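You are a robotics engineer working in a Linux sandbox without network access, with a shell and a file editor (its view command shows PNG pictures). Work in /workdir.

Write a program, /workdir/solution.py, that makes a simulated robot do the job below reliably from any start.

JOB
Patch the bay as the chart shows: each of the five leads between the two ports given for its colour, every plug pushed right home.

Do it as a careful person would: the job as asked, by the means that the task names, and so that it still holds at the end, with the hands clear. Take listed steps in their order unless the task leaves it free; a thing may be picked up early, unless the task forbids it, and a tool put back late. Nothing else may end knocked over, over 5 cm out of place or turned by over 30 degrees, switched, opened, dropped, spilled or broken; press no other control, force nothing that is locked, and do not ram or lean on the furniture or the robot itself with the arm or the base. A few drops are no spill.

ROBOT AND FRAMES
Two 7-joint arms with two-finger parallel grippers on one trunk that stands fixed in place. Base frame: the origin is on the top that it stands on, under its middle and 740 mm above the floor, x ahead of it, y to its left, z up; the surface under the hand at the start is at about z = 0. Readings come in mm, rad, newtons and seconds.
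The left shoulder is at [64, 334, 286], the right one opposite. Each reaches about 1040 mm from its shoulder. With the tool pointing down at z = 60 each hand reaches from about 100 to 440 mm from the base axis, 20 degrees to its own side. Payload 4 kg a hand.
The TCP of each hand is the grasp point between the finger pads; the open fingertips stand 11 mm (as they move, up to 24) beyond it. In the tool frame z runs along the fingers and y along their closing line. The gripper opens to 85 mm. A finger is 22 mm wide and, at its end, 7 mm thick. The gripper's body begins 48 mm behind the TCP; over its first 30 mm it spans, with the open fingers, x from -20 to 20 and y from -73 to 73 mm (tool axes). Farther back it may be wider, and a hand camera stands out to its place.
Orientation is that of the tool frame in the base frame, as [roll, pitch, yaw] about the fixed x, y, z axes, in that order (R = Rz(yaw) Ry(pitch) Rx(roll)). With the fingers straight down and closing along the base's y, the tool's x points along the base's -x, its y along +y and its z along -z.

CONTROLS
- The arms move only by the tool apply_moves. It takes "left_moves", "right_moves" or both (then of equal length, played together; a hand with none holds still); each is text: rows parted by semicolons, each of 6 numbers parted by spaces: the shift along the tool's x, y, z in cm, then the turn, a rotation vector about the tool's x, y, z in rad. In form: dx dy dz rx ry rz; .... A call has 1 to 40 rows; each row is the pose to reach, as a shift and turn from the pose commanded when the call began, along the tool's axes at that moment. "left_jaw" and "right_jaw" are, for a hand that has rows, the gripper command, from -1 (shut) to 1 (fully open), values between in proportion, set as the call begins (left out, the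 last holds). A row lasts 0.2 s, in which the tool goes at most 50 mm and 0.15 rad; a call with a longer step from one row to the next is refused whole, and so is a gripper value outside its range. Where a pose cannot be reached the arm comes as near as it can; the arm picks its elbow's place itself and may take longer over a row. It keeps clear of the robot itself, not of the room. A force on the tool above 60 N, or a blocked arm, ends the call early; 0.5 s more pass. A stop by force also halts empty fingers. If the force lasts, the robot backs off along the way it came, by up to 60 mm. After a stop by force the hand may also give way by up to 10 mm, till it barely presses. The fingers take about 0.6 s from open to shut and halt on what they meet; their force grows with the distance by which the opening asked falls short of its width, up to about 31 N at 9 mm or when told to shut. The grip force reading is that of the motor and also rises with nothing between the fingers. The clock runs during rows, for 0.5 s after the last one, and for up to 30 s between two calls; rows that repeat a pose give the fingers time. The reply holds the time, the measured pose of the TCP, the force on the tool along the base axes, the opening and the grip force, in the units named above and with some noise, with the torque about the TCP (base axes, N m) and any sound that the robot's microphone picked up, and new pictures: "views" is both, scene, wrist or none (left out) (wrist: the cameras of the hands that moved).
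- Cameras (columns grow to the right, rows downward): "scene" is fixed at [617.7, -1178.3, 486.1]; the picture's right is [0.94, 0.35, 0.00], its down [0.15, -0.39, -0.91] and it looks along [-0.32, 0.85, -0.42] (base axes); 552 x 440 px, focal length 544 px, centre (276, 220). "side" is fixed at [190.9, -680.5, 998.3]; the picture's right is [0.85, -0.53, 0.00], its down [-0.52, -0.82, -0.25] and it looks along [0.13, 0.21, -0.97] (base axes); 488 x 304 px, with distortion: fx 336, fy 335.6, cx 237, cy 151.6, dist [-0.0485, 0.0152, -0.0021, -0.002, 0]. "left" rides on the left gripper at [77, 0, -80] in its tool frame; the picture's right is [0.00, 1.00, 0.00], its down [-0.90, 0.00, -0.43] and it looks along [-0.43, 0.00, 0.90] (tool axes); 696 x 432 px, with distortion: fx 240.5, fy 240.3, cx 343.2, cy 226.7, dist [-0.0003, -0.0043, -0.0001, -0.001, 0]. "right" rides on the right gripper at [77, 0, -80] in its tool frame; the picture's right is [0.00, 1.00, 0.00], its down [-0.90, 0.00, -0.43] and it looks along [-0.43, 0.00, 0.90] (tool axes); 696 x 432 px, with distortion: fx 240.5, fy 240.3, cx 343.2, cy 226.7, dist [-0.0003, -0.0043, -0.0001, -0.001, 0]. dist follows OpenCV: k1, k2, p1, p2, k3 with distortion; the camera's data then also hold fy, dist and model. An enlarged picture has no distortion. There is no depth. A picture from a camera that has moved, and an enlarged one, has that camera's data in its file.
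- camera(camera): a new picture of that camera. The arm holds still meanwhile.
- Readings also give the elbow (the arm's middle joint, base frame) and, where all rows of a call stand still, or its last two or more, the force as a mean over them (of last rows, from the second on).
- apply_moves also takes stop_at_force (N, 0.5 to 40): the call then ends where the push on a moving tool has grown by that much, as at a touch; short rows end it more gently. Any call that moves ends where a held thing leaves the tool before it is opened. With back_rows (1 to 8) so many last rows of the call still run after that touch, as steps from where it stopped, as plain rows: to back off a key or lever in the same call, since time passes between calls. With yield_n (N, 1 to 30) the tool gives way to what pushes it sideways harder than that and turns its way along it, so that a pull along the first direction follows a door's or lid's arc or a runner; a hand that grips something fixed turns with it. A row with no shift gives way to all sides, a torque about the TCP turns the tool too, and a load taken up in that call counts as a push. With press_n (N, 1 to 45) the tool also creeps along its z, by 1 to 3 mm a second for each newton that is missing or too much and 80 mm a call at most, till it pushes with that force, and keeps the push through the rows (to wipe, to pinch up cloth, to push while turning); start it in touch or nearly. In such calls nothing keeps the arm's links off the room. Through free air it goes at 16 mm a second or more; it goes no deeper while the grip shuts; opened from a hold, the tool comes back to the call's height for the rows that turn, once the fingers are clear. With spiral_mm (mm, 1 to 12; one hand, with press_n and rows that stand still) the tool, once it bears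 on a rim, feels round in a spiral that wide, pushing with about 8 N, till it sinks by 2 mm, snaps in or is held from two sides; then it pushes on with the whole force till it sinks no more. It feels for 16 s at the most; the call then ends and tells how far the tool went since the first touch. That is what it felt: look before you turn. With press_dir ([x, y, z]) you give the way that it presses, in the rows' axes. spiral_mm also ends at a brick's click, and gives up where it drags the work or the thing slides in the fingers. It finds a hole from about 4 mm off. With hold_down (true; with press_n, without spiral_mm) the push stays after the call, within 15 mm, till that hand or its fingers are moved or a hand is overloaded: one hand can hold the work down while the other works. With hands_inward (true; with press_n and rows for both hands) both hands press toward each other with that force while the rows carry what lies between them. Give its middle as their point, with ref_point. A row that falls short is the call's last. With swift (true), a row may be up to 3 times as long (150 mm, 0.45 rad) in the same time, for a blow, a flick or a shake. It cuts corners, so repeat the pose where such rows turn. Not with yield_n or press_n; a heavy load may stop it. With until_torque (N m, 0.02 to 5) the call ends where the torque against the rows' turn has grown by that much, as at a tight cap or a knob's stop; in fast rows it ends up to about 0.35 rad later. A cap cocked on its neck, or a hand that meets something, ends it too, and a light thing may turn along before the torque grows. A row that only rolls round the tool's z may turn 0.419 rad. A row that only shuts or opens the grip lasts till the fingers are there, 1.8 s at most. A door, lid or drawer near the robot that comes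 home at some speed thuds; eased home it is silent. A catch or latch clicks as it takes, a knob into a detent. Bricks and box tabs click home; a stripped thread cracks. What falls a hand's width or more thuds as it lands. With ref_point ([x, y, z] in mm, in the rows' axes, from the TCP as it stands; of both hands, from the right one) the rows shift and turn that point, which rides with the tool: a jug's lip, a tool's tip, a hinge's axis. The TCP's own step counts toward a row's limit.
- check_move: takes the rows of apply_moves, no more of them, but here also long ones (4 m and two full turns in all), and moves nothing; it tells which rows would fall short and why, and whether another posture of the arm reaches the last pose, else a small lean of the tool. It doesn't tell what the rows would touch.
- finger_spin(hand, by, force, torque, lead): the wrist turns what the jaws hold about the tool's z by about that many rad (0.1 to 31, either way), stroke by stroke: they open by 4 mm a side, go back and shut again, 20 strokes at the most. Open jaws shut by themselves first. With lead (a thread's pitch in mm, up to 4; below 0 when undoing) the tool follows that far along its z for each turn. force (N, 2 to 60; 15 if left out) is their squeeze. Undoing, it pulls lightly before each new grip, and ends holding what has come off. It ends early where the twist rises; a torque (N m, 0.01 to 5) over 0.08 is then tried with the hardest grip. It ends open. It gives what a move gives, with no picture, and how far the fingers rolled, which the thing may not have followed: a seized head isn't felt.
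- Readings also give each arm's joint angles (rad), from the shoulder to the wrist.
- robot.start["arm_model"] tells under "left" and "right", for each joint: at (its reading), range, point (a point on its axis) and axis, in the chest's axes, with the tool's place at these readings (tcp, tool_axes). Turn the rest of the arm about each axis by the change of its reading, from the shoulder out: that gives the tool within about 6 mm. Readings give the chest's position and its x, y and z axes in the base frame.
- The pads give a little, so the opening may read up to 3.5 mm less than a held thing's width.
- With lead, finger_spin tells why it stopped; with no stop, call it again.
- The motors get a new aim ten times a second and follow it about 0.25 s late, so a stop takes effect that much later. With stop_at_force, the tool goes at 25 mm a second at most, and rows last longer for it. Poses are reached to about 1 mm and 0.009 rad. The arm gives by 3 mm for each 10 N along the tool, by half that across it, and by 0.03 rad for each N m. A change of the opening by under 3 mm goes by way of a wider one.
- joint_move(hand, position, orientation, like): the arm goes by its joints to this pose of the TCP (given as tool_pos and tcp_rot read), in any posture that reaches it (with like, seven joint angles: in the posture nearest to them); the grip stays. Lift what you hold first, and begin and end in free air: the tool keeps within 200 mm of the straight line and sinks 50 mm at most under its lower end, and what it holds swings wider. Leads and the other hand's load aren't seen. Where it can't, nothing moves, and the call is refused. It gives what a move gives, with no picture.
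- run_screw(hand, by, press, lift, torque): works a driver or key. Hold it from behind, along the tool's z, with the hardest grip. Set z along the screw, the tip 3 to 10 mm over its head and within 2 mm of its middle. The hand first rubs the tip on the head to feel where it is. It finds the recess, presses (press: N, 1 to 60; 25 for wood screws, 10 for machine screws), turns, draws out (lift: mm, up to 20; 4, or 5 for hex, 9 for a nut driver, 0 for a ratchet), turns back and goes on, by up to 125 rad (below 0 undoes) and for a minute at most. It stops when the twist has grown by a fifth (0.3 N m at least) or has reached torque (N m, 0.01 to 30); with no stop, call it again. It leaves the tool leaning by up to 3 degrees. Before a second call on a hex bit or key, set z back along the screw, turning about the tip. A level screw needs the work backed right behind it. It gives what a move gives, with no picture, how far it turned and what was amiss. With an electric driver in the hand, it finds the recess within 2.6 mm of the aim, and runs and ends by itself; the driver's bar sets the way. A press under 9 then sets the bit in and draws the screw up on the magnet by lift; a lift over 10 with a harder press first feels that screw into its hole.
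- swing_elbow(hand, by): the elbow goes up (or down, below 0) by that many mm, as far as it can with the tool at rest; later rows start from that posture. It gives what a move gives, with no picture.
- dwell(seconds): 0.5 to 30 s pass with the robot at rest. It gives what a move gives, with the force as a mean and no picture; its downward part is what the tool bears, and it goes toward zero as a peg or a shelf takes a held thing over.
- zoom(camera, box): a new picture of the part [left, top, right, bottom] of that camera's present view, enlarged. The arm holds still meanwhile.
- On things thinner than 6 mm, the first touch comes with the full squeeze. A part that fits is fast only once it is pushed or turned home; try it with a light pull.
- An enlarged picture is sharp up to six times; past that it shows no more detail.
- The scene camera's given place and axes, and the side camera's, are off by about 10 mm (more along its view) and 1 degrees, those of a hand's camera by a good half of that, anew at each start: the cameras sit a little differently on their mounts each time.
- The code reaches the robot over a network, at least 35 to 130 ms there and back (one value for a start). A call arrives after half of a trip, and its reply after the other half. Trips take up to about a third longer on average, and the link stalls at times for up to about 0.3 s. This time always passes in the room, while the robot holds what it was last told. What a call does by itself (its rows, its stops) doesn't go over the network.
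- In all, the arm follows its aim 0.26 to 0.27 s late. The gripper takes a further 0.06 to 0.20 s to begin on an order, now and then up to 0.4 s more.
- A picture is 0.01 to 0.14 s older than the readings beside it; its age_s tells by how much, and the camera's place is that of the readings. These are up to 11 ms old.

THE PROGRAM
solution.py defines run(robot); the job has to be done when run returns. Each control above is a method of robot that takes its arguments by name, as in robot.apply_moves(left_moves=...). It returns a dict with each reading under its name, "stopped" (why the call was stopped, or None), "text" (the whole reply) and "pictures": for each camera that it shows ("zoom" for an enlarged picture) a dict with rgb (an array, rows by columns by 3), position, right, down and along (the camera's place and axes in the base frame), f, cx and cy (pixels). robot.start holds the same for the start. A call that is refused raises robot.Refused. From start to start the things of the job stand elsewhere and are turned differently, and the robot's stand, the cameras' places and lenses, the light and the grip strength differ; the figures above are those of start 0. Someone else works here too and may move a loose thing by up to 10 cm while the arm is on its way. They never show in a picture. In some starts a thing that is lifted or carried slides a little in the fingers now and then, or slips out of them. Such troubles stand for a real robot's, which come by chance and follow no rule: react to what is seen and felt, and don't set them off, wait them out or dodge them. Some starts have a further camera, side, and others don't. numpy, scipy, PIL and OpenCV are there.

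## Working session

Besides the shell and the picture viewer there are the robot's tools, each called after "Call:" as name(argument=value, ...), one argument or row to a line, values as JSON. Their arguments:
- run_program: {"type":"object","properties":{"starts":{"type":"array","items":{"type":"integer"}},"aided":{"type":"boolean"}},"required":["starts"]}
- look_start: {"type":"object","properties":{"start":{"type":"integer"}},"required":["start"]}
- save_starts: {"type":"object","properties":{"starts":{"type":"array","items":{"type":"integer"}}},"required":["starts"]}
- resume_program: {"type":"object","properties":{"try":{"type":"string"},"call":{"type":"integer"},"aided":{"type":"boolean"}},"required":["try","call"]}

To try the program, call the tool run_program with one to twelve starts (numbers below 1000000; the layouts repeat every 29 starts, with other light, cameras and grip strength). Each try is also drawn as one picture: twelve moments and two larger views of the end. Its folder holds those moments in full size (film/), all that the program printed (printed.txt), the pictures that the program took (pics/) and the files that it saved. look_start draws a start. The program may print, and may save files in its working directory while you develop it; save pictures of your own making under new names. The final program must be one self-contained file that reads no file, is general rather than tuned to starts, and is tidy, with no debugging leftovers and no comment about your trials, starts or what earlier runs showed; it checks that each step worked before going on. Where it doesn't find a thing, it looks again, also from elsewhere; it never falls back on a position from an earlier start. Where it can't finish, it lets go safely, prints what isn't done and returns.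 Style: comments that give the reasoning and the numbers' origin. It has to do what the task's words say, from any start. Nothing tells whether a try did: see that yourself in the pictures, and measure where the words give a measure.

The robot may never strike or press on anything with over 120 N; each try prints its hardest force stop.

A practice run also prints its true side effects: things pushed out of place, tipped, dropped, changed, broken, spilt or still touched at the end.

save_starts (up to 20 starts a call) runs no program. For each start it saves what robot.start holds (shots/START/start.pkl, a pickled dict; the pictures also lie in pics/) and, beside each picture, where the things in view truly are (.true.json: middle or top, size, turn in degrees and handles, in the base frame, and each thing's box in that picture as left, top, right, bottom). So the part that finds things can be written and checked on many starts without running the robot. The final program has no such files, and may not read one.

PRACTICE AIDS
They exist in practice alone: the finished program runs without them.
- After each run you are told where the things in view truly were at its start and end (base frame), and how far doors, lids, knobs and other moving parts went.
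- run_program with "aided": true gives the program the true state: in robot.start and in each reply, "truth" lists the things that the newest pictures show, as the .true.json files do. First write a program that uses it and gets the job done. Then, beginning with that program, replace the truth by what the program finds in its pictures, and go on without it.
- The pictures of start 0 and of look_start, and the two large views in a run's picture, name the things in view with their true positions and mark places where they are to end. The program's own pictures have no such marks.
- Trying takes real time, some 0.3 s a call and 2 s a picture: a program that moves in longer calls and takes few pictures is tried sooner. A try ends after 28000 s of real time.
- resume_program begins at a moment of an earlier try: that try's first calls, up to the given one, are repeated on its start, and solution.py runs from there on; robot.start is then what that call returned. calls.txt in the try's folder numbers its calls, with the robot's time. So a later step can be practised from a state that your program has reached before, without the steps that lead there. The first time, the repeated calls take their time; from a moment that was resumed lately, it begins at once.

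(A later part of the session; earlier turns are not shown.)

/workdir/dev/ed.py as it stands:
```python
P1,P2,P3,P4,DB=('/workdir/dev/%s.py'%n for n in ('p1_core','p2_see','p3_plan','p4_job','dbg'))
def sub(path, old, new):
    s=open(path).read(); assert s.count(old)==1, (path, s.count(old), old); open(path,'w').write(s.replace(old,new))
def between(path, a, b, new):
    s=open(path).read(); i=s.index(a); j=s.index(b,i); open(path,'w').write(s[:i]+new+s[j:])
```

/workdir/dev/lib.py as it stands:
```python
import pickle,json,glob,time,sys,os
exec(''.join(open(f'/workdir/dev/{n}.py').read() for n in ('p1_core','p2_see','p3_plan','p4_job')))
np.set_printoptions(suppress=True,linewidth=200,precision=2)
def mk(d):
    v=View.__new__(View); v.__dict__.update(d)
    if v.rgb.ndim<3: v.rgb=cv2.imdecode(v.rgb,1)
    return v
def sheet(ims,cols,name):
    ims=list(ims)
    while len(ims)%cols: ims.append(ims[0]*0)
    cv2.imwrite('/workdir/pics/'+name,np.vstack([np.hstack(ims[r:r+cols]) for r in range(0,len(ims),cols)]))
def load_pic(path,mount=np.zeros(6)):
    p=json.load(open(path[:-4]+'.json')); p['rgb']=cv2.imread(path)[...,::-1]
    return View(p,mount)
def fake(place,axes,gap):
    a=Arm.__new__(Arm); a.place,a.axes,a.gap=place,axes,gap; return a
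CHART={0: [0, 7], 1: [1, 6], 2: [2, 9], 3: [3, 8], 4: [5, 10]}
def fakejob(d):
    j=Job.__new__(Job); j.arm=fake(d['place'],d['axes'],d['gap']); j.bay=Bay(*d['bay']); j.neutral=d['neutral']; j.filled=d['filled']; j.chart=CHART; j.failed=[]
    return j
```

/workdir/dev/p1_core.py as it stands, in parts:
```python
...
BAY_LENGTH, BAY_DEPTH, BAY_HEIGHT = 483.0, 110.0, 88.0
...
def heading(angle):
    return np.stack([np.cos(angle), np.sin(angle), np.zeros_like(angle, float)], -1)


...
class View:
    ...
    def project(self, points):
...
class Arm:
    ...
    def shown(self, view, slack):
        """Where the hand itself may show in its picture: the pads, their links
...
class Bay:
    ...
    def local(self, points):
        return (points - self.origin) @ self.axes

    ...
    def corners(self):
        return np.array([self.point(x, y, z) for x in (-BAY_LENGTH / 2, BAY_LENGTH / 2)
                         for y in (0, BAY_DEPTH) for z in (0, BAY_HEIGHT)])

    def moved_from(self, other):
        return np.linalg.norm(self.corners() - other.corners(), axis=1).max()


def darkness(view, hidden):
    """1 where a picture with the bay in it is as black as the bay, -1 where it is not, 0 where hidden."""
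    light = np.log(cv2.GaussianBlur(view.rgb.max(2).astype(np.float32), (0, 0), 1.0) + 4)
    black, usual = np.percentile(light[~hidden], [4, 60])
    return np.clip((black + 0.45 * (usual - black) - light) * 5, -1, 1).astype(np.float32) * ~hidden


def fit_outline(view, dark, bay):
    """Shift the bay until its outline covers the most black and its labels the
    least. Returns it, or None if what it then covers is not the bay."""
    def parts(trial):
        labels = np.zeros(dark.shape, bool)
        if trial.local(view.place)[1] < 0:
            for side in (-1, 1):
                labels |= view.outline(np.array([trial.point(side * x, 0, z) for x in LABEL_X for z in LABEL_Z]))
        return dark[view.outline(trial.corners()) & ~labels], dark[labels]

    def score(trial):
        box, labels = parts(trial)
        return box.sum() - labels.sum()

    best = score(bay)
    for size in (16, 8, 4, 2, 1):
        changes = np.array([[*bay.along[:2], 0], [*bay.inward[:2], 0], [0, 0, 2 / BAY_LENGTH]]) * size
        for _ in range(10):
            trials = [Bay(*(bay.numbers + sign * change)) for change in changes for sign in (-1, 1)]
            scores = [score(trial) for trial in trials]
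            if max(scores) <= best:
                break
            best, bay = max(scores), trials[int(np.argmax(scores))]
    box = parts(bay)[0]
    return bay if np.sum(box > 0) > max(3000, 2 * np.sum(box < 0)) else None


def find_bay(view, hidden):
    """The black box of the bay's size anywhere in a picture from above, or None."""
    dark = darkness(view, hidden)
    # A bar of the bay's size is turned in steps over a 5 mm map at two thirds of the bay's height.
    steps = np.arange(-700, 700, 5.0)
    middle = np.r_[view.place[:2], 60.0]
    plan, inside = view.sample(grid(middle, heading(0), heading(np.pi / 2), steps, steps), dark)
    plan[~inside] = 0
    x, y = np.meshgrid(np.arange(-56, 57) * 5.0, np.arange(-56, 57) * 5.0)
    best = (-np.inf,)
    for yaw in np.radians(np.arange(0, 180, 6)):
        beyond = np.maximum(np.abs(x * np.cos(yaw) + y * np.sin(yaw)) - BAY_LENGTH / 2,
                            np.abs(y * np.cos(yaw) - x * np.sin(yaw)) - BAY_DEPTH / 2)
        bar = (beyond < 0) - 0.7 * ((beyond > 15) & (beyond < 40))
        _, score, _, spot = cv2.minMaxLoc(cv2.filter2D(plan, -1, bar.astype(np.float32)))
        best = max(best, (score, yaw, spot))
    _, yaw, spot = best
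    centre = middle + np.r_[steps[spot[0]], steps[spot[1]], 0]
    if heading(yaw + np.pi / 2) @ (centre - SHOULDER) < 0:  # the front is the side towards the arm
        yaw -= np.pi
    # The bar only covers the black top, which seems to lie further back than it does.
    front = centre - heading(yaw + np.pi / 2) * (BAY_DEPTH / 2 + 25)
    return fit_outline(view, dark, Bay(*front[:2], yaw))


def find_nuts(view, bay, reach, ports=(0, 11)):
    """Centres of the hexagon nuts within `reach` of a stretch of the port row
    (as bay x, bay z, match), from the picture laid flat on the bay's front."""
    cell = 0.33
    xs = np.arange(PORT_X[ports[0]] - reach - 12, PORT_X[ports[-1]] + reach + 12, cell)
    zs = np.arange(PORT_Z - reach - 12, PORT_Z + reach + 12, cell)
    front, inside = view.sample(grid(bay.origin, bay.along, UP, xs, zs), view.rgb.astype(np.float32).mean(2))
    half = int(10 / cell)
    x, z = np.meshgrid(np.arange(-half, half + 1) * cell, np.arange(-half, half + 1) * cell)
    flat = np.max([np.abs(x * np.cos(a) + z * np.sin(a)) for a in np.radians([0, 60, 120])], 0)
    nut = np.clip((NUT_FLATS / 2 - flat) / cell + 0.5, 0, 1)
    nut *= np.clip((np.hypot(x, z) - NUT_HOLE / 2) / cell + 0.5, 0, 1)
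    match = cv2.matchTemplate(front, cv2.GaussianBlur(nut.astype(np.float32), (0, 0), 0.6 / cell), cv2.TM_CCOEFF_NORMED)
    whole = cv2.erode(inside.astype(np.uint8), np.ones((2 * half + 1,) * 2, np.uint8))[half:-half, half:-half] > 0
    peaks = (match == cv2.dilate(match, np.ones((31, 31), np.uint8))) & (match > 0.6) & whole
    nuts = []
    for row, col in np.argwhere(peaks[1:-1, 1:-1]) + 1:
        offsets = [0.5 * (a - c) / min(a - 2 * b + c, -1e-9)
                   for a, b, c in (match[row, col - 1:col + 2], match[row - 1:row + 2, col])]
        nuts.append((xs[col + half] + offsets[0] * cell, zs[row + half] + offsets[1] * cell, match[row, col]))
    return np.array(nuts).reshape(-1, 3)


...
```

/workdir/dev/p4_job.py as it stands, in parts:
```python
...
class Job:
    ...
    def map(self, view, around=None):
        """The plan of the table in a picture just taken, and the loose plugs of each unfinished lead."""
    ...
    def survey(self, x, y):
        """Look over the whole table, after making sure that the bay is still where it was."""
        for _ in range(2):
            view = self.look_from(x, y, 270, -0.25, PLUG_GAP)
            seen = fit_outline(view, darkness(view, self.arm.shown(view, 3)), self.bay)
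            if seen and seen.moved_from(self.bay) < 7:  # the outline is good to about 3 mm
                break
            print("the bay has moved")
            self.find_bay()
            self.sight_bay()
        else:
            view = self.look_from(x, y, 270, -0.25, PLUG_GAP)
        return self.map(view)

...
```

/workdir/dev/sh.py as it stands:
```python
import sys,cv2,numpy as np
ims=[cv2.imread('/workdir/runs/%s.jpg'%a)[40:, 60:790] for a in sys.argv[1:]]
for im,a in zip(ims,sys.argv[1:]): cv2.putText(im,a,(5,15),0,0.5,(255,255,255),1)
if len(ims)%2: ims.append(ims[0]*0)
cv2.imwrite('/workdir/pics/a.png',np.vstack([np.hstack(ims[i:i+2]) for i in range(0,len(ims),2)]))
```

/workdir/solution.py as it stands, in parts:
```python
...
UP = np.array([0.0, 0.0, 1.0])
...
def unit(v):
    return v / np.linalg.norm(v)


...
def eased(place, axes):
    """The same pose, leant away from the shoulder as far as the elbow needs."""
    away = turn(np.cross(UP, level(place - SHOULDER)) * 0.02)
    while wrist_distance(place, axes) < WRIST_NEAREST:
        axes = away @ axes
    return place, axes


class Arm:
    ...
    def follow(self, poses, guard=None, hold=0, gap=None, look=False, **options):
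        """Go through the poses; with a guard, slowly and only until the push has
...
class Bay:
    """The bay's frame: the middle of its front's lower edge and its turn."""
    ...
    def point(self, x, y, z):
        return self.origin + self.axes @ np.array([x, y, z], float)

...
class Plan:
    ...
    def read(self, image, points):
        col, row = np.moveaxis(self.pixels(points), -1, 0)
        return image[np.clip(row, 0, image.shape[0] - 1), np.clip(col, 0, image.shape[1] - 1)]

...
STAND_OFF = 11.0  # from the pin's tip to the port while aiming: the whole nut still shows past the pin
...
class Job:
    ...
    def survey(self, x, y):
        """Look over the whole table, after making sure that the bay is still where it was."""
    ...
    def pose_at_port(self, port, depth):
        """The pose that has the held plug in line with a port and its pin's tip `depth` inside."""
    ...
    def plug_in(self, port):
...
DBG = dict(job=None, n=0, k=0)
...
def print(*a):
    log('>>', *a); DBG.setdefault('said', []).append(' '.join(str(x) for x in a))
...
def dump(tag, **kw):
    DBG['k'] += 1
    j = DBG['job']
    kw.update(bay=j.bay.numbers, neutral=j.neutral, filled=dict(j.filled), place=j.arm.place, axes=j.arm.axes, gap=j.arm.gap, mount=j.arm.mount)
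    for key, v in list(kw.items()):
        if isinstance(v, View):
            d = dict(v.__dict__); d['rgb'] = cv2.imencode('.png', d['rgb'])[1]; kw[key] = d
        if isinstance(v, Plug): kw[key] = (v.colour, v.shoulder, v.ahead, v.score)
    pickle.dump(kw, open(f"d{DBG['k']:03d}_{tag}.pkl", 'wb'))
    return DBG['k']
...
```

```bash
cd /workdir; cat dev/exp3.py | head -40; grep -n 'CAL\|SIGHT' runs/011_start97/log.txt | head -5; sed -n '200,226p' runs/011_start97/log.txt | cut -c1-150; grep -n '41[0-9]\.\|42[0-9]\.\|40[0-9]\.' runs/011_start97/calls.txt | cut -c1-110 | head -20
```

```text
def run(robot):
    job=Job(robot); arm=job.arm
    job.bay=bay=Bay(482.8276522738983, -395.9723467453962, -0.7670044592628484)
    arm.mount=np.array([-0.29318767757445274, -8.444753733509877, -1.1940827585389413, -0.0014859837087493133, -0.0033897797028077316, -0.0003143386520014068])
    job.neutral=np.array([0.07719820737838745, -0.13710184395313263],np.float32)
    job.held=(3,np.array([-26.56,0,21.05]),np.array([-0.99664,0,0.0819]))
    np.set_printoptions(suppress=True,precision=1)
    last={}
    old=Arm.take
    def take(self,r):
        old(self,r); last['r']=r
    Arm.take=take
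    def st(tag):
        r=last['r']; h=re.search(r'heard:.*',r['text'])
        print(tag,'%.1fs'%r['clock'],'tip',bay.local(job.held_plug().at(-30))-[PORT_X[3],0,40],'F',arm.force@bay.axes,(arm.stopped or '')[-230:],h.group(0) if h else '')
    def look():
        v=arm.zoom(job.held_plug().at(-5),3.5); t=job.held_plug()
        tr=robot.camera(camera='right').get('truth',[]); tr=tr['things'] if isinstance(tr,dict) else tr
        for k in tr:
            if k['name']=='blue plug' and k['centre'][2]>20: print('   truth-model',(np.array(k['centre'])-t.at(7))@bay.axes,k['tilt'],k['foot_top_z'],'model z %.1f pitch %.3f'%(t.at(7)[2],t.ahead[2]))
        p=fit_plug(v,job.neutral,[t],(3,.7,2.5,.02,.1)); n=find_nuts(v,bay,9,(3,))
        print('   look',((p.at(-30)-t.at(-30))@np.c_[t.ahead,t.side,t.top]),'%.0f'%(100*p.ahead@t.top),n-[PORT_X[3],40,0])
    arm.follow([job.pose_at_port(3,-11)],guard=8,look=True); arm.first=(arm.view,arm.place,arm.axes)
    for dx,dz,press,sp in ((0,0,12,4),(0,-2.5,12,4),(1,3,14,5),(0,0,14,None)):
        arm.follow([job.pose_at_port(3,-11)],guard=8,hold=1); look()
        p,a=job.pose_at_port(3,-2)
        arm.follow([(p+bay.along*dx+UP*dz,a)],guard=8,hold=1); st('aim %s %s'%(dx,dz))
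        o=dict(spiral_mm=sp) if sp else {}
        arm.follow([(arm.place,arm.axes)],hold=2,press_n=press,press_dir=list(map(float,arm.axes.T@bay.inward)),**o); st(' press')
        if dx==0 and dz==0: print(last['r']['text'][:400])
        arm.follow([(arm.place-bay.inward*(job.depth(3)+8),arm.axes)],guard=25); st(' out')
        if job.depth(3)>0: arm.follow([(arm.place-bay.inward*(job.depth(3)+8),arm.axes)],guard=25); st(' out')
    arm.follow([job.pose_at_port(3,-11)],guard=8,hold=1); look()
8:CAL [ 429.7 -340.5  -43.8] [ 3.2  2.9 -8.9 -2.8  3.6 -0.3]
99:SIGHT [ 429.6 -340.4  -43.9]
200:SIGHT [ 430.8 -338.1  -44.5]
355:SIGHT [ 430.5 -337.6  -44.5]
362:SIGHT [ 430.6 -338.   -44.5]
SIGHT [ 430.8 -338.1  -44.5]
   417s look_from/hover at [-38.1 -30.3 272. ] F [-0.  -0.4  0.8] gap 21.6 j7 -2.27  
MAP 25 survey yellow [233.6 -77.6   7. ] hd -16 pitch 0.00 sc 1.48; yellow [192.2 -66.2   7. ] hd -22 pitch 0.00 sc 1.26; green [-316.2   56.8    7. ]
CHOOSE [('yellow [192.2 -66.2   7. ] hd -22 pitch 0.00 sc 1.26', 2)] {0: 0, 1: 0, 2: 0, 3: 0, 4: 0}
   420s look_down_on/hover at [179.9 -45.1 122.5] F [ 0.1 -0.8 -1. ] gap 84.9 j7 -1.83  
MAP 26 look 
EXAMINE yellow [190.4 -64.1   7.2] hd -18 pitch 0.00 sc 0.91 path 268
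GRIP [182.3 -89.8   7.2] hd -18 tilt 0.08 roll 0.00 gap 22.0 cost 1.4 draw [[182.0, -91.0, 32.0]]
   423s close_on/hover at [181.8 -90.3 128.3] F [-0.4 -0.3  1.2] gap 21.9 j7 -1.70  
   427s pick_up/close_on at [181.8 -90.9  41. ] F [ 0.1 -0.7  1.1] gap 21.6 j7 -1.58  
   429s pick_up/close_on at [181.4 -90.4  25.1] F [-0.2 -0.5  0.4] gap 21.6 j7 -1.55 row 1 : asked 
   430s pick_up/close_on at [182.5 -92.5  25.6] F [-0.8 -0.2  0.5] gap 14.0 j7 -1.54  
HELD 27 [-26.6   0.2  20. ] pitch -0.056 yaw 0.012 sc 0.84 tip [199.6 -36.9   8.7]
   449s carry/lead_through at [-167.9  -68.3   58.9] F [ 0.3  0.1 -0.3] gap 14.0 j7 -1.49  
HELD 28 [-27.    0.2  20. ] pitch -0.050 yaw 0.008 sc 0.85 tip [-173.1  -10.3   41.2]
   450s aim/aim at [-166.7  -61.2   59. ] F [-0.6  0.4 -0.2] gap 14.0 j7 -1.52  
   452s aim/aim at [-165.9  -60.4   57.9] F [ 0.1 -0.  -0.5] gap 14.0 j7 -1.50  
AIM bay shift [-0.1  0.4  0. ] nuts [[-173.0, 40.0, 91.0]]
   455s plug_in/press at [-166.4  -39.2   58.7] F [-0.4 -1.1 -0.5] gap 14.0 j7 -1.57 row 3 : it sank and bears again, or is held from two sides 
PRESSED 2 8.0 tip [ 0.5 18.8  1.3] room 39 -
   457s plug_in/set_gap at [-166.5  -39.3   58.7] F [ 0.1 -0.6  0.8] gap 18.8 j7 -1.57  
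   458s plug_in/set_gap at [-166.5  -39.3   58.6] F [-0.1  0.4 -0.1] gap 14.1 j7 -1.57  
   468s push_home/press at [-167.   -27.4   59.5] F [ 0.1  1.2 -0.9] gap 14.1 j7 -1.68 row 3 : it sank and bears again, or is held from two sides hear
PRESSED 2 14.0 tip [-0.1 30.   0.3] room 39 SNAP
   469s let_go/set_gap at [-167.6  -27.9   59.3] F [ 0.4 -0.1  0.8] gap 20.9 j7 -1.68  
   473s let_go/rise at [-161.   -28.6  125.4] F [-0.2 -0.5 -0.6] gap 20.9 j7 -1.92  
>> yellow plug put into port 2
146:146 403.7 s apply_moves
147:147 408.5 s apply_moves
148:148 410.3 s apply_moves
149:149 413.6 s apply_moves
150:150 415.6 s apply_moves
151:151 417.4 s apply_moves
152:152 420.2 s apply_moves
153:153 420.9 s zoom
154:154 421.2 s check_move
155:155 423.1 s apply_moves
156:156 427.1 s apply_moves
157:157 428.7 s apply_moves
```

```bash
cd /workdir; sed -n '158,162p' runs/011_start97/calls.txt; cat > dev/res.py <<'EOF'
# build solution.py for resume_program with the job's state from a dump: res.py RUN/dNNN [experiment file]
import sys,pickle,glob,numpy as np
d=pickle.load(open(glob.glob('/workdir/runs/'+sys.argv[1]+'*.pkl')[0],'rb'))
src=''.join(open(f'/workdir/dev/{n}.py').read() for n in ('p1_core','p2_see','p3_plan','p4_job','dbg'))
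src+=f'''
_init2 = Job.__init__
def init2(self, robot):
    _init2(self, robot)
    self.bay = Bay(*{d['bay'].tolist()}); self.arm.mount = np.array({d['mount'].tolist()})
    self.neutral = np.array({d['neutral'].tolist()}, np.float32); self.filled = {dict((int(k),int(v)) for k,v in d['filled'].items())}; self.home = set(self.filled)
    self.chart = {{0: [0, 7], 1: [1, 6], 2: [2, 9], 3: [3, 8], 4: [5, 10]}}
    self.arm.follow([(self.arm.place, self.arm.axes)], look=True); self.arm.first = (self.arm.view, self.arm.place, self.arm.axes)
Job.__init__ = init2
'''
if len(sys.argv)>2: src+=open('/workdir/dev/'+sys.argv[2]).read()
open('/workdir/solution.py','w').write(src); print('call',d.get('call'))
EOF
cat > /tmp/e.py <<'EOF'
exec(open('/workdir/dev/ed.py').read())
sub(DB,"    kw.update(bay=","    kw.update(call=DBG['n'], bay=")
sub(DB,'''def run(robot):
    try:
        _run(robot)''','''class Counted:
    def __init__(self, robot): self.r = robot
    def __getattr__(self, name):
        v = getattr(self.r, name)
        if name in ('start', 'Refused'): return v
        def call(**k):
            DBG['n'] += 1; return v(**k)
        return call
def run(robot):
    try:
        _run(Counted(robot))''')
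EOF
python /tmp/e.py
cat > dev/exp4.py <<'EOF'
def _run(robot):
    job=Job(robot); arm,bay=job.arm,job.bay
    job.held=(1,np.array([-26.6,0.2,20.]),unit(np.array([-1,0.012,0.056])))
    goal,axes=job.pose_at_port(1,-STAND_OFF)
    shots=[]
    def shot():
        a=robot.camera(camera='scene')['pictures']['scene']['rgb']; b=arm.view.rgb
        shots.append(np.hstack([a[:432],b[:,120:576]])[...,::-1])
    p=arm.place
    arm.follow([(p+UP*7,arm.axes),(p+UP*80-bay.inward*20,arm.axes),(bay.point(120,-170,260),axes)],guard=5,look=True); shot()
    top=bay.point(60,-220,440)
    arm.follow([(top,axes)],guard=5,look=True); shot()
    end=goal+UP*35
    for s in (0.3,0.6,1):
        arm.follow([eased(top+(end-top)*s,axes)],guard=5,look=True); shot()
    arm.follow([(goal,axes)],guard=5)
    job.plug_in(1); job.survey(-40,-30); shot()
    cv2.imwrite('shots.jpg',cv2.resize(np.vstack([np.hstack(shots[k:k+2]) for k in (0,2,4)]),None,fx=.75,fy=.75,interpolation=cv2.INTER_AREA))
    print('end')
EOF
python dev/res.py 011_start97/d027 exp4.py
```

```text
158 430.3 s apply_moves
159 430.3 s zoom
160 449.3 s apply_moves
161 449.3 s zoom
162 450.5 s apply_moves
call None
```

Call:
resume_program(
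  try="011_start97",
  call=159,
)

```text
start 97: the program ran to its end; ended at 502 s after 22 calls; force stops 0; side effects: none; picture: runs/012_start97/film.png
truly, at the start (base frame, mm): red patch lead middle [195.0, -448.0, 6.0]; red plug middle [227.0, -332.0, 7.0], turned 170.0 degrees; red plug middle [270.0, -343.0, 7.0], turned 143.0 degrees; yellow patch lead middle [414.0, -601.0, 3.0]; yellow plug middle [516.0, -521.0, 7.0], turned -62.0 degrees; yellow plug middle [537.0, -562.0, 7.0], turned -62.0 degrees; green patch lead middle [156.0, -178.0, 3.0]; green plug middle [238.0, -79.0, 7.0], turned -50.0 degrees; green plug middle [268.0, -114.0, 7.0], turned -50.0 degrees; blue patch lead middle [327.0, -566.0, 3.0]; blue plug middle [388.0, -452.0, 7.0], turned -38.0 degrees; blue plug middle [424.0, -480.0, 7.0], turned -38.0 degrees; purple patch lead middle [251.0, -504.0, 3.0]; purple plug middle [332.0, -404.0, 7.0], turned -45.0 degrees; purple plug middle [357.0, -433.0, 7.0], turned -48.0 degrees; patch chart middle [588.0, -123.0, 166.0], turned -45.0 degrees
truly, at the end (base frame, mm): red patch lead middle [306.0, -357.0, 34.0]; red plug middle [277.0, -195.0, 40.0], turned -44.0 degrees; red plug middle [470.0, -386.0, 40.0], turned 135.0 degrees; yellow patch lead middle [191.0, -364.0, 13.0]; yellow plug middle [303.0, -222.0, 40.0], turned -45.0 degrees; yellow plug middle [244.0, -537.0, 7.0], turned -151.0 degrees; green patch lead middle [156.0, -178.0, 3.0]; green plug middle [238.0, -79.0, 7.0], turned -50.0 degrees; green plug middle [268.0, -114.0, 7.0], turned -50.0 degrees; blue patch lead middle [353.0, -429.0, 23.0]; blue plug middle [356.0, -274.0, 40.0], turned -44.0 degrees; blue plug middle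 [496.0, -412.0, 40.0], turned -45.0 degrees; purple patch lead middle [385.0, -456.0, 27.0]; purple plug middle [409.0, -325.0, 40.0], turned -45.0 degrees; purple plug middle [548.0, -464.0, 40.0], turned -45.0 degrees; patch bay middle [470.0, -298.0, 44.0], turned -45.0 degrees
end
```

View /workdir/runs/012_start97/shots.jpg

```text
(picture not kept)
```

```bash
cd /workdir; cut -c1-150 runs/012_start97/log.txt | grep -v set_gap | head -24
```

```text
   431s _run/init2 at [182.8 -92.   25.1] F [-0.1  0.1  0.4] gap 13.8 j7 -1.54  
   442s _run at [ 119.5 -168.7  262.2] F [ 0.3 -0.6 -0.3] gap 13.8 j7 -1.45  
   451s _run at [  61.5 -220.5  440.1] F [ 0.5  0.5 -0.3] gap 13.8 j7 -1.44  
   457s _run at [  -8.8 -173.6  334.3] F [-0.1  0.3 -1.3] gap 13.8 j7 -1.66  
   463s _run at [ -76.9 -131.   230.5] F [ 0.4  0.1 -0.4] gap 13.8 j7 -1.79  
   471s _run at [-166.2  -67.2   94.5] F [-0.2 -0.4 -0.7] gap 13.8 j7 -1.74  
   473s _run at [-168.7  -68.2   58.4] F [0.4 0.4 0.5] gap 13.8 j7 -1.57  
HELD 1 [-26.8  -0.   20.1] pitch -0.049 yaw 0.007 sc 0.87 tip [-173.8  -10.3   41. ]
   475s aim/aim at [-167.3  -60.8   58.4] F [-0.5 -0.2  0.4] gap 13.8 j7 -1.62  
AIM bay shift [0.  0.3 0. ] nuts [[-172.0, 40.0, 91.0]]
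   478s plug_in/press at [-167.3  -40.    59.6] F [ 1.2 -0.2 -0.6] gap 13.8 j7 -1.69 row 3 : it sank and bears again, or is held from two sides 
PRESSED 2 8.0 tip [ 0.1 17.7  1.3] room 39 -
   494s push_home/press at [-167.4  -25.    59.9] F [ 0.3 -0.4 -0.4] gap 14.3 j7 -1.86 row 3 : it sank and bears again, or is held from two sides hear
PRESSED 2 14.0 tip [-0.7 31.3 -2. ] room 39 SNAP
   499s let_go/rise at [-160.8  -25.3  126. ] F [-0.1  0.1  0.5] gap 22.1 j7 -2.05  
   501s look_from/hover at [-41.4 -29.6 269.9] F [ 0.2 -0.1  0.3] gap 22.1 j7 -2.40  
MAP 2 survey yellow [  13.4 -275.6    7. ] hd -106 pitch 0.00 sc 1.50; green [-316.2   55.8    7. ] hd -10 pitch 0.00 sc 1.48; green [-320.3   -2.    
>> end
```

```bash
cd /workdir; cat > dev/t19.py <<'EOF'
exec(open('/workdir/dev/lib.py').read())
ims=[]
for f in sorted(glob.glob('/workdir/runs/011_*/d*_survey.pkl')):
    d=pickle.load(open(f,'rb')); j=fakejob(d); view=mk(d['view'])
    dark=darkness(view,j.arm.shown(view,3)); s=fit_outline(view,dark,j.bay)
    vp=j.bay.local(d['place']).round(-1)[:2]
    if s is None or s.moved_from(j.bay)>4.5 or abs(vp[0]+40)>15:
        fb=find_bay(view,j.arm.shown(view,8))
        print(f[-32:],vp,s and (j.bay.local(s.origin).round(1),round(s.moved_from(j.bay),1)),'find',fb and round(fb.moved_from(j.bay)))
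        if s is None or s.moved_from(j.bay)>7:
            im=view.rgb[...,::-1].copy(); ims+= [im,cv2.cvtColor(((dark+1)*127).astype(np.uint8),8)]
sheet(ims[:2],2,'a.png')
EOF
python dev/t19.py; ls runs/011_start97/pics | tail -12
```

```text
runs/011_start89/d052_survey.pkl [-170.  -10.] (array([ 1., -0.,  0.]), np.float64(1.8)) find 38
runs/011_start89/d055_survey.pkl [-170.  -10.] (array([-3.,  0.,  0.]), np.float64(3.0)) find 56
runs/011_start89/d058_survey.pkl [-170.  -10.] (array([-3.,  0.,  0.]), np.float64(3.0)) find 36
runs/011_start89/d061_survey.pkl [  60. -110.] (array([ 2., -0.,  0.]), np.float64(2.0)) find None
runs/011_start97/d038_survey.pkl [-170.  -10.] (array([-2., -0.,  0.]), np.float64(2.0)) find 2
runs/011_start97/d041_survey.pkl [-170.  -10.] (array([-2., -0.,  0.]), np.float64(2.0)) find 2
runs/011_start97/d044_survey.pkl [-170.  -10.] (array([-3., -1.,  0.]), np.float64(3.6)) find 3
runs/011_start97/d047_survey.pkl [  60. -110.] None find 821
runs/011_start97/d048_survey.pkl [140. -40.] (array([2., 0., 0.]), np.float64(2.0)) find 4
runs/011_start99/d036_survey.pkl [-170.  -10.] (array([-1., -0.,  0.]), np.float64(2.2)) find 2
runs/011_start99/d039_survey.pkl [-170.  -10.] (array([-1., -0.,  0.]), np.float64(2.2)) find 36
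runs/011_start99/d057_survey.pkl [-170.  -10.] (array([-1., -0.,  0.]), np.float64(1.4)) find 48
runs/011_start99/d060_survey.pkl [-170.  -10.] (array([-1., -0.,  0.]), np.float64(1.4)) find 56
501_right.json
501_right.png
502_right.json
502_right.png
504_right.json
504_right.png
505_right.json
505_right.png
507_right.json
507_right.png
508_right.json
508_right.png
```

View /workdir/pics/a.png

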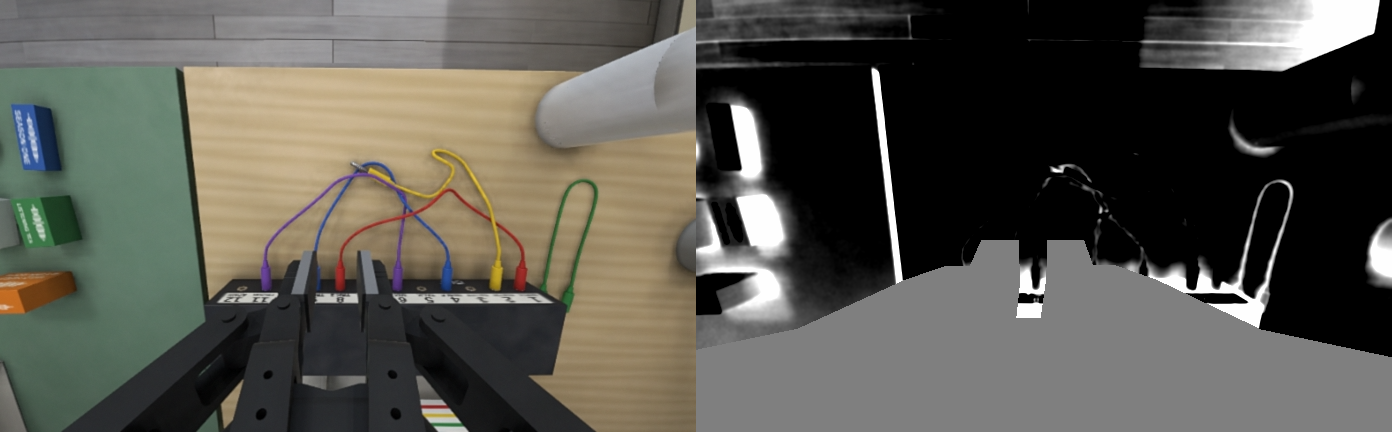

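```bash
cd /workdir; cat > dev/t20.py <<'EOF'
exec(open('/workdir/dev/lib.py').read())
for r in sorted(glob.glob('/workdir/runs/01[01]_*')):
    out=[]
    fs=sorted(glob.glob(r+'/d*_survey.pkl'))
    for f in fs[::max(len(fs)//5,1)]:
        d=pickle.load(open(f,'rb')); j=fakejob(d); view=mk(d['view'])
        vp=j.bay.local(d['place']).round(-1)[:2]
        if abs(vp[0]+40)>15: continue
        fb=find_bay(view,j.arm.shown(view,8)); out.append(fb and round(fb.moved_from(j.bay)))
    print(r[-12:],vp,out)
EOF
python dev/t20.py; head -8 runs/011_start97/log.txt | cut -c1-120; grep -c find_bay runs/01[01]*/log.txt | tr '\n' ' '
```

```text
/010_start59 [-40. -30.] [1, 2, 27, 1, 1]
/010_start60 [-40. -30.] [2, 1, 1, 3, None]
/010_start67 [-40. -30.] [1, 2, None, 2, 1, 1]
/010_start68 [-40. -30.] [1, 2, 2, 2, 1, 1]
/010_start70 [-40. -30.] [2, None, None, None, None, 13]
/010_start80 [-40. -30.] [1, 1, 22, 1, 18, 1]
/010_start83 [-40. -30.] [1, None, 1, 1, 2, 1]
/010_start86 [-40. -30.] [0, None, None, None, None, 1]
011_start112 [-40. -30.] [None, 1, 3, 1, 1, 1]
/011_start89 [-170.  -10.] [2, 2, 2, 1, 2]
/011_start97 [-40. -30.] [18, 1, 1, 1, 1]
/011_start99 [-40. -30.] [1, 1, 0, 2, 0]
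   6s look_from/hover at [ -0.5 -80.1 301.8] F [-0.6  0.1 -0.1] gap 22.6 j7 -2.10  
   7s find_bay/hover at [ 25.1 -57.6 357.7] F [-0.6 -0.6 -0.2] gap 22.6 j7 -2.69  
   10s look_from/hover at [  1.6 -19.9 291. ] F [0.3 0.6 0.4] gap 85.0 j7 -1.35  
   12s look_from/hover at [  0.6 -59.4 159.9] F [-0.1  0.7 -0.3] gap 85.0 j7 -1.52  
   18s get_ready/calibrate at [100.3 -50.8  85.6] F [-0.1 -0.6 -0.2] gap 85.0 j7 -0.70  
   21s get_ready/calibrate at [100.5 -53.   83.8] F [ 0.1 -1.1 -0.1] gap 85.0 j7 -1.85  
   29s get_ready/calibrate at [-90.8 -49.6  91.5] F [-0.3  0.4 -0.3] gap 85.0 j7 -1.50  
CAL [ 429.7 -340.5  -43.8] [ 3.2  2.9 -8.9 -2.8  3.6 -0.3]
runs/010_start59/log.txt:1 runs/010_start60/log.txt:2 runs/010_start67/log.txt:1 runs/010_start68/log.txt:1 runs/010_start70/log.txt:6 runs/010_start80/log.txt:1 runs/010_start83/log.txt:3 runs/010_start86/log.txt:1 runs/011_start112/log.txt:1 runs/011_start89/log.txt:1 runs/011_start97/log.txt:9 runs/011_start99/log.txt:3 
```

```bash
cd /workdir; cat > dev/t21.py <<'EOF'
exec(open('/workdir/dev/lib.py').read())
ims=[]
fo=fit_outline
def fit_outline(view,dark,bay):
    global G; G=(bay,dark); return fo(view,dark,bay)
for r,k in (('010_start70',3),('010_start86',3),('011_start112',0),('010_start59',4)):
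    f=sorted(glob.glob('/workdir/runs/'+r+'/d*_survey.pkl'))[k]
    d=pickle.load(open(f,'rb')); j=fakejob(d); view=mk(d['view'])
    fb=find_bay(view,j.arm.shown(view,8)); print(r,fb and fb.moved_from(j.bay),j.bay.local(G[0].origin),G[0].numbers[2]-j.bay.numbers[2])
    im=cv2.addWeighted(view.rgb[...,::-1],.5,cv2.cvtColor(((G[1]+1)*127).astype(np.uint8),8),.5,0); cv2.polylines(im,[cv2.convexHull(view.project(G[0].corners()).astype(np.int32))],True,(0,0,255)); ims.append(cv2.resize(im,None,fx=.7,fy=.7,interpolation=cv2.INTER_AREA))
sheet(ims,2,'a.png')
EOF
python dev/t21.py
```

```text
010_start70 None [ 29.63 -42.07   0.  ] 0.019300484310713073
010_start86 0.5725201578036436 [ 30.25 -36.61   0.  ] 0.033106695570974565
011_start112 None [ 28.63 -39.71   0.  ] 0.022613087342274407
010_start59 30.218845945101492 [ 30.56 -30.18   0.  ] 0.06561166828056841
```

View /workdir/pics/a.png

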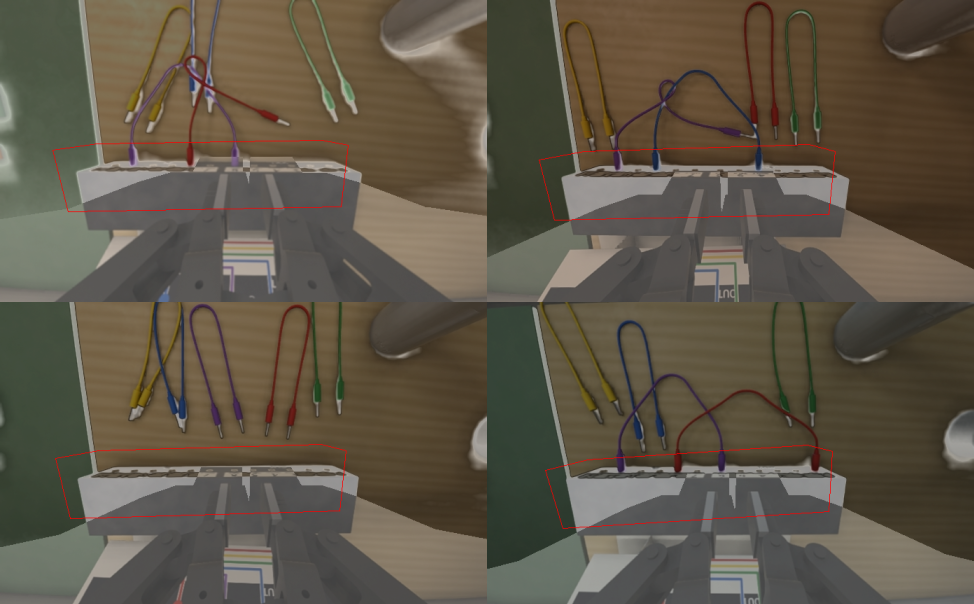

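```bash
cd /workdir; for n in p1_core p2_see p3_plan p4_job; do cp dev/$n.py dev/old/${n}_v3.py; done; cat > /tmp/e.py <<'EOF'
exec(open('/workdir/dev/ed.py').read())
sub(P1,'''def fit_outline(view, dark, bay):
    """Shift the bay until its outline covers the most black and its labels the
    least. Returns it, or None if what it then covers is not the bay."""''','''def fit_outline(view, dark, guesses):
    """Shift the bay, from each guess, until its outline covers the most black and its
    labels the least. Returns the best fit, or None if what that covers is not the bay."""''')
between(P1,'''    best = score(bay)
''','''    box = parts(bay)[0]''','''    def climb(bay):
        for size in (16, 8, 4, 2, 1):
            changes = np.array([[*bay.along[:2], 0], [*bay.inward[:2], 0], [0, 0, 2 / BAY_LENGTH]]) * size
            for _ in range(10):
                best = max([bay] + [Bay(*(bay.numbers + change)) for change in (*changes, *-changes)], key=score)
                if best is bay:
                    break
                bay = best
        return bay

    bay = max(map(climb, guesses), key=score)
''')
between(P1,'''    # The bar only covers the black top''','''def find_nuts''','''    # The bar only covers the black top, which seems to lie the further back the lower it is seen from.
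    fronts = [centre - heading(yaw + np.pi / 2) * (BAY_DEPTH / 2 + shift) for shift in (-30, -10, 10, 30)]
    return fit_outline(view, dark, [Bay(*front[:2], yaw) for front in fronts])


''')
sub(P4,"self.arm.shown(view, 3)), self.bay)","self.arm.shown(view, 3)), [self.bay])")
EOF
python /tmp/e.py; time python dev/t20.py; cat > dev/t22.py <<'EOF'
# find_bay on the first pictures of runs (start picture and looks from high up)
exec(open('/workdir/dev/lib.py').read())
for r in sorted(glob.glob('/workdir/runs/01[01]_*')):
    d=pickle.load(open(sorted(glob.glob(r+'/d*_survey.pkl'))[0],'rb')); bay=Bay(*d['bay']); out=[]
    for f in sorted(glob.glob(r+'/pics/*_right.png'))[:4]:
        v=load_pic(f)
        # tool pose from the camera's
        M=np.c_[[0,1,0],[-0.9,0,-0.43],[-0.43,0,0.9]]; u,_,vt=np.linalg.svd(M); axes=v.axes@(u@vt).T; place=v.place-axes@[77,0,-80]
        if place[2]<200 or axes[2,2]>-0.9: continue
        fb=find_bay(v,fake(place,axes,85 if '000_' in f else 22).shown(v,8)); out.append((bay.local(place).round(-1).astype(int).tolist(),fb and round(fb.moved_from(bay))))
    print(r[-8:],out)
EOF
python dev/t22.py
```

```text
/010_start59 [-40. -30.] [1, 2, 1, 1, 1]
/010_start60 [-40. -30.] [2, 1, 2, 1, 2]
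/010_start67 [-40. -30.] [1, 2, 1, 1, 1, 1]
/010_start68 [-40. -30.] [1, 2, 1, 2, 1, 1]
/010_start70 [-40. -30.] [1, 1, 2, 1, 1, 1]
/010_start80 [-40. -30.] [2, 1, 1, 1, 2, 2]
/010_start83 [-40. -30.] [0, 1, 1, 1, 0, 1]
/010_start86 [-40. -30.] [0, 1, 0, 2, 0, 1]
011_start112 [-40. -30.] [1, 1, 1, 1, 2, 1]
/011_start89 [-170.  -10.] [1, 1, 1, 1, 2]
/011_start97 [-40. -30.] [1, 2, 1, 1, 2]
/011_start99 [-40. -30.] [1, 1, 1, 2, 0]
_start59 [([60, -100, 330], 7), ([0, -70, 300], 3), ([0, -70, 360], 5)]
_start60 [([110, -190, 330], 9), ([-10, -70, 300], 5), ([0, -80, 360], 4)]
_start67 [([130, -170, 360], 9), ([10, -80, 300], 3), ([-20, -70, 360], 7)]
_start68 [([70, -170, 380], 10), ([0, -70, 300], 7), ([20, -70, 360], 8)]
_start70 [([-10, -200, 370], 5), ([0, -80, 300], 7), ([-60, -80, 360], 6), ([-20, -100, 300], 6)]
_start80 [([90, -80, 300], 9), ([0, -90, 300], 13), ([-30, -70, 360], 10)]
_start83 [([120, -190, 300], 13), ([0, -70, 300], 6), ([-40, -90, 360], 7), ([-20, -100, 300], 7)]
_start86 [([-70, -90, 300], 9), ([0, -80, 300], 5), ([-80, -80, 360], 9)]
start112 [([40, -100, 380], 2), ([0, -80, 300], 3), ([-40, -90, 360], 2)]
_start89 [([60, -120, 280], 12), ([-10, -80, 300], 4), ([10, -80, 360], 10)]
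_start97 [([180, -160, 310], 12), ([-10, -90, 300], 5), ([20, -70, 360], 12)]
_start99 [([0, -130, 290], 17), ([-10, -80, 300], 8), ([-50, -80, 360], 11), ([-30, -100, 300], 11)]
real	0m24.773s
user	0m22.903s
sys	0m0.329s
```

```bash
cd /workdir; for r in 99 112; do grep -B12 'cord caught' runs/011_start$r/log.txt | grep 'GRIP\|lead_through\|HELD' | cut -c1-200; done; python dev/sh.py 011_start99/s029 011_start112/s032 011_start99/s006 011_start112/s054
```

```text
GRIP none
GRIP [  77.8 -161.8    7. ] hd -69 tilt 0.08 roll 0.00 gap 13.0 cost 2.8 draw [[54.0, -171.0, 120.0], [85.0, -118.0, 130.0], [68.0, -135.0, 35.0]]
   485s shift/lead_through at [  58.  -168.5  100.8] F [ 1.3  4.4 -2.4] gap 3.1 j7 -2.28 row 5 : asked 
   489s shift/lead_through at [  77.1 -165.    30.9] F [-0.1  0.  -1.1] gap 3.1 j7 -2.16  
GRIP none
GRIP [  73.  -164.4    7. ] hd -78 tilt 0.08 roll -0.00 gap 13.0 cost 3.9 draw [[51.0, -169.0, 111.0], [89.0, -136.0, 121.0], [79.0, -160.0, 35.0]]
   519s shift/lead_through at [  53.3 -166.7  101.4] F [ 1.3  2.6 -2.1] gap 2.6 j7 -2.41 row 5 : asked 
   523s shift/lead_through at [  69.2 -165.8   29.9] F [-0.4 -0.8 -0.6] gap 2.6 j7 -2.28  
GRIP [  56.6 -128.7    6.8] hd -85 tilt 0.00 roll 0.00 gap 22.0 cost 2.4 draw [[57.0, -129.0, 31.0]]
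HELD 33 [-24.4  -0.7  17. ] pitch 0.058 yaw -0.005 sc 0.79 tip [ 110.8 -124.3    9.6]
   499s carry/lead_through at [-71.2 -73.2  91.9] F [ 3.5  1.5 -1.5] gap 14.0 j7 -2.00 row 20 : asked 
   508s carry/lead_through at [  54.5 -130.    30.4] F [ 0.9 -0.2  0.1] gap 14.0 j7 -2.56  [ WARN:0@0.029] global loadsave.cpp:275 findDecoder imread_('/workdir/runs/011_start99/s006.jpg'): can't open/read file: check file path/integrity
Traceback (most recent call last):
  File "/workdir/dev/sh.py", line 2, in <module>
    ims=[cv2.imread('/workdir/runs/%s.jpg'%a)[40:, 60:790] for a in sys.argv[1:]]
         ~~~~~~~~~~~~~~~~~~~~~~~~~~~~~~~~~~~~^^^^^^^^^^^^^
TypeError: 'NoneType' object is not subscriptable
```

View /workdir/pics/a.png

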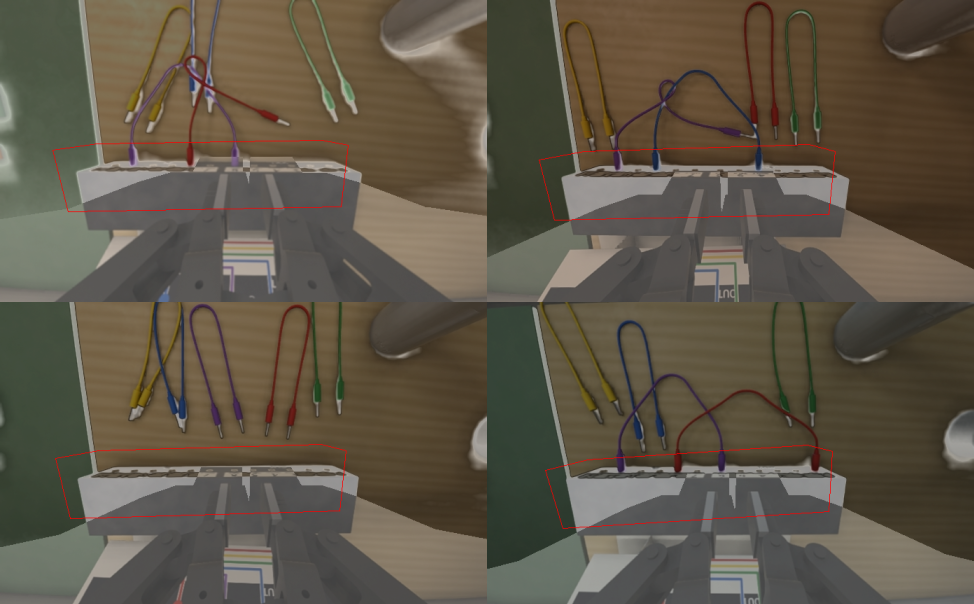

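```bash
cd /workdir; python dev/sh.py 011_start99/s029 011_start112/s032 011_start99/s007 011_start112/s055 && python -c "
import cv2; a=cv2.imread('pics/a.png'); cv2.imwrite('pics/a.png',cv2.resize(a,None,fx=.8,fy=.8,interpolation=cv2.INTER_AREA))"
```

```text
(no output)
```

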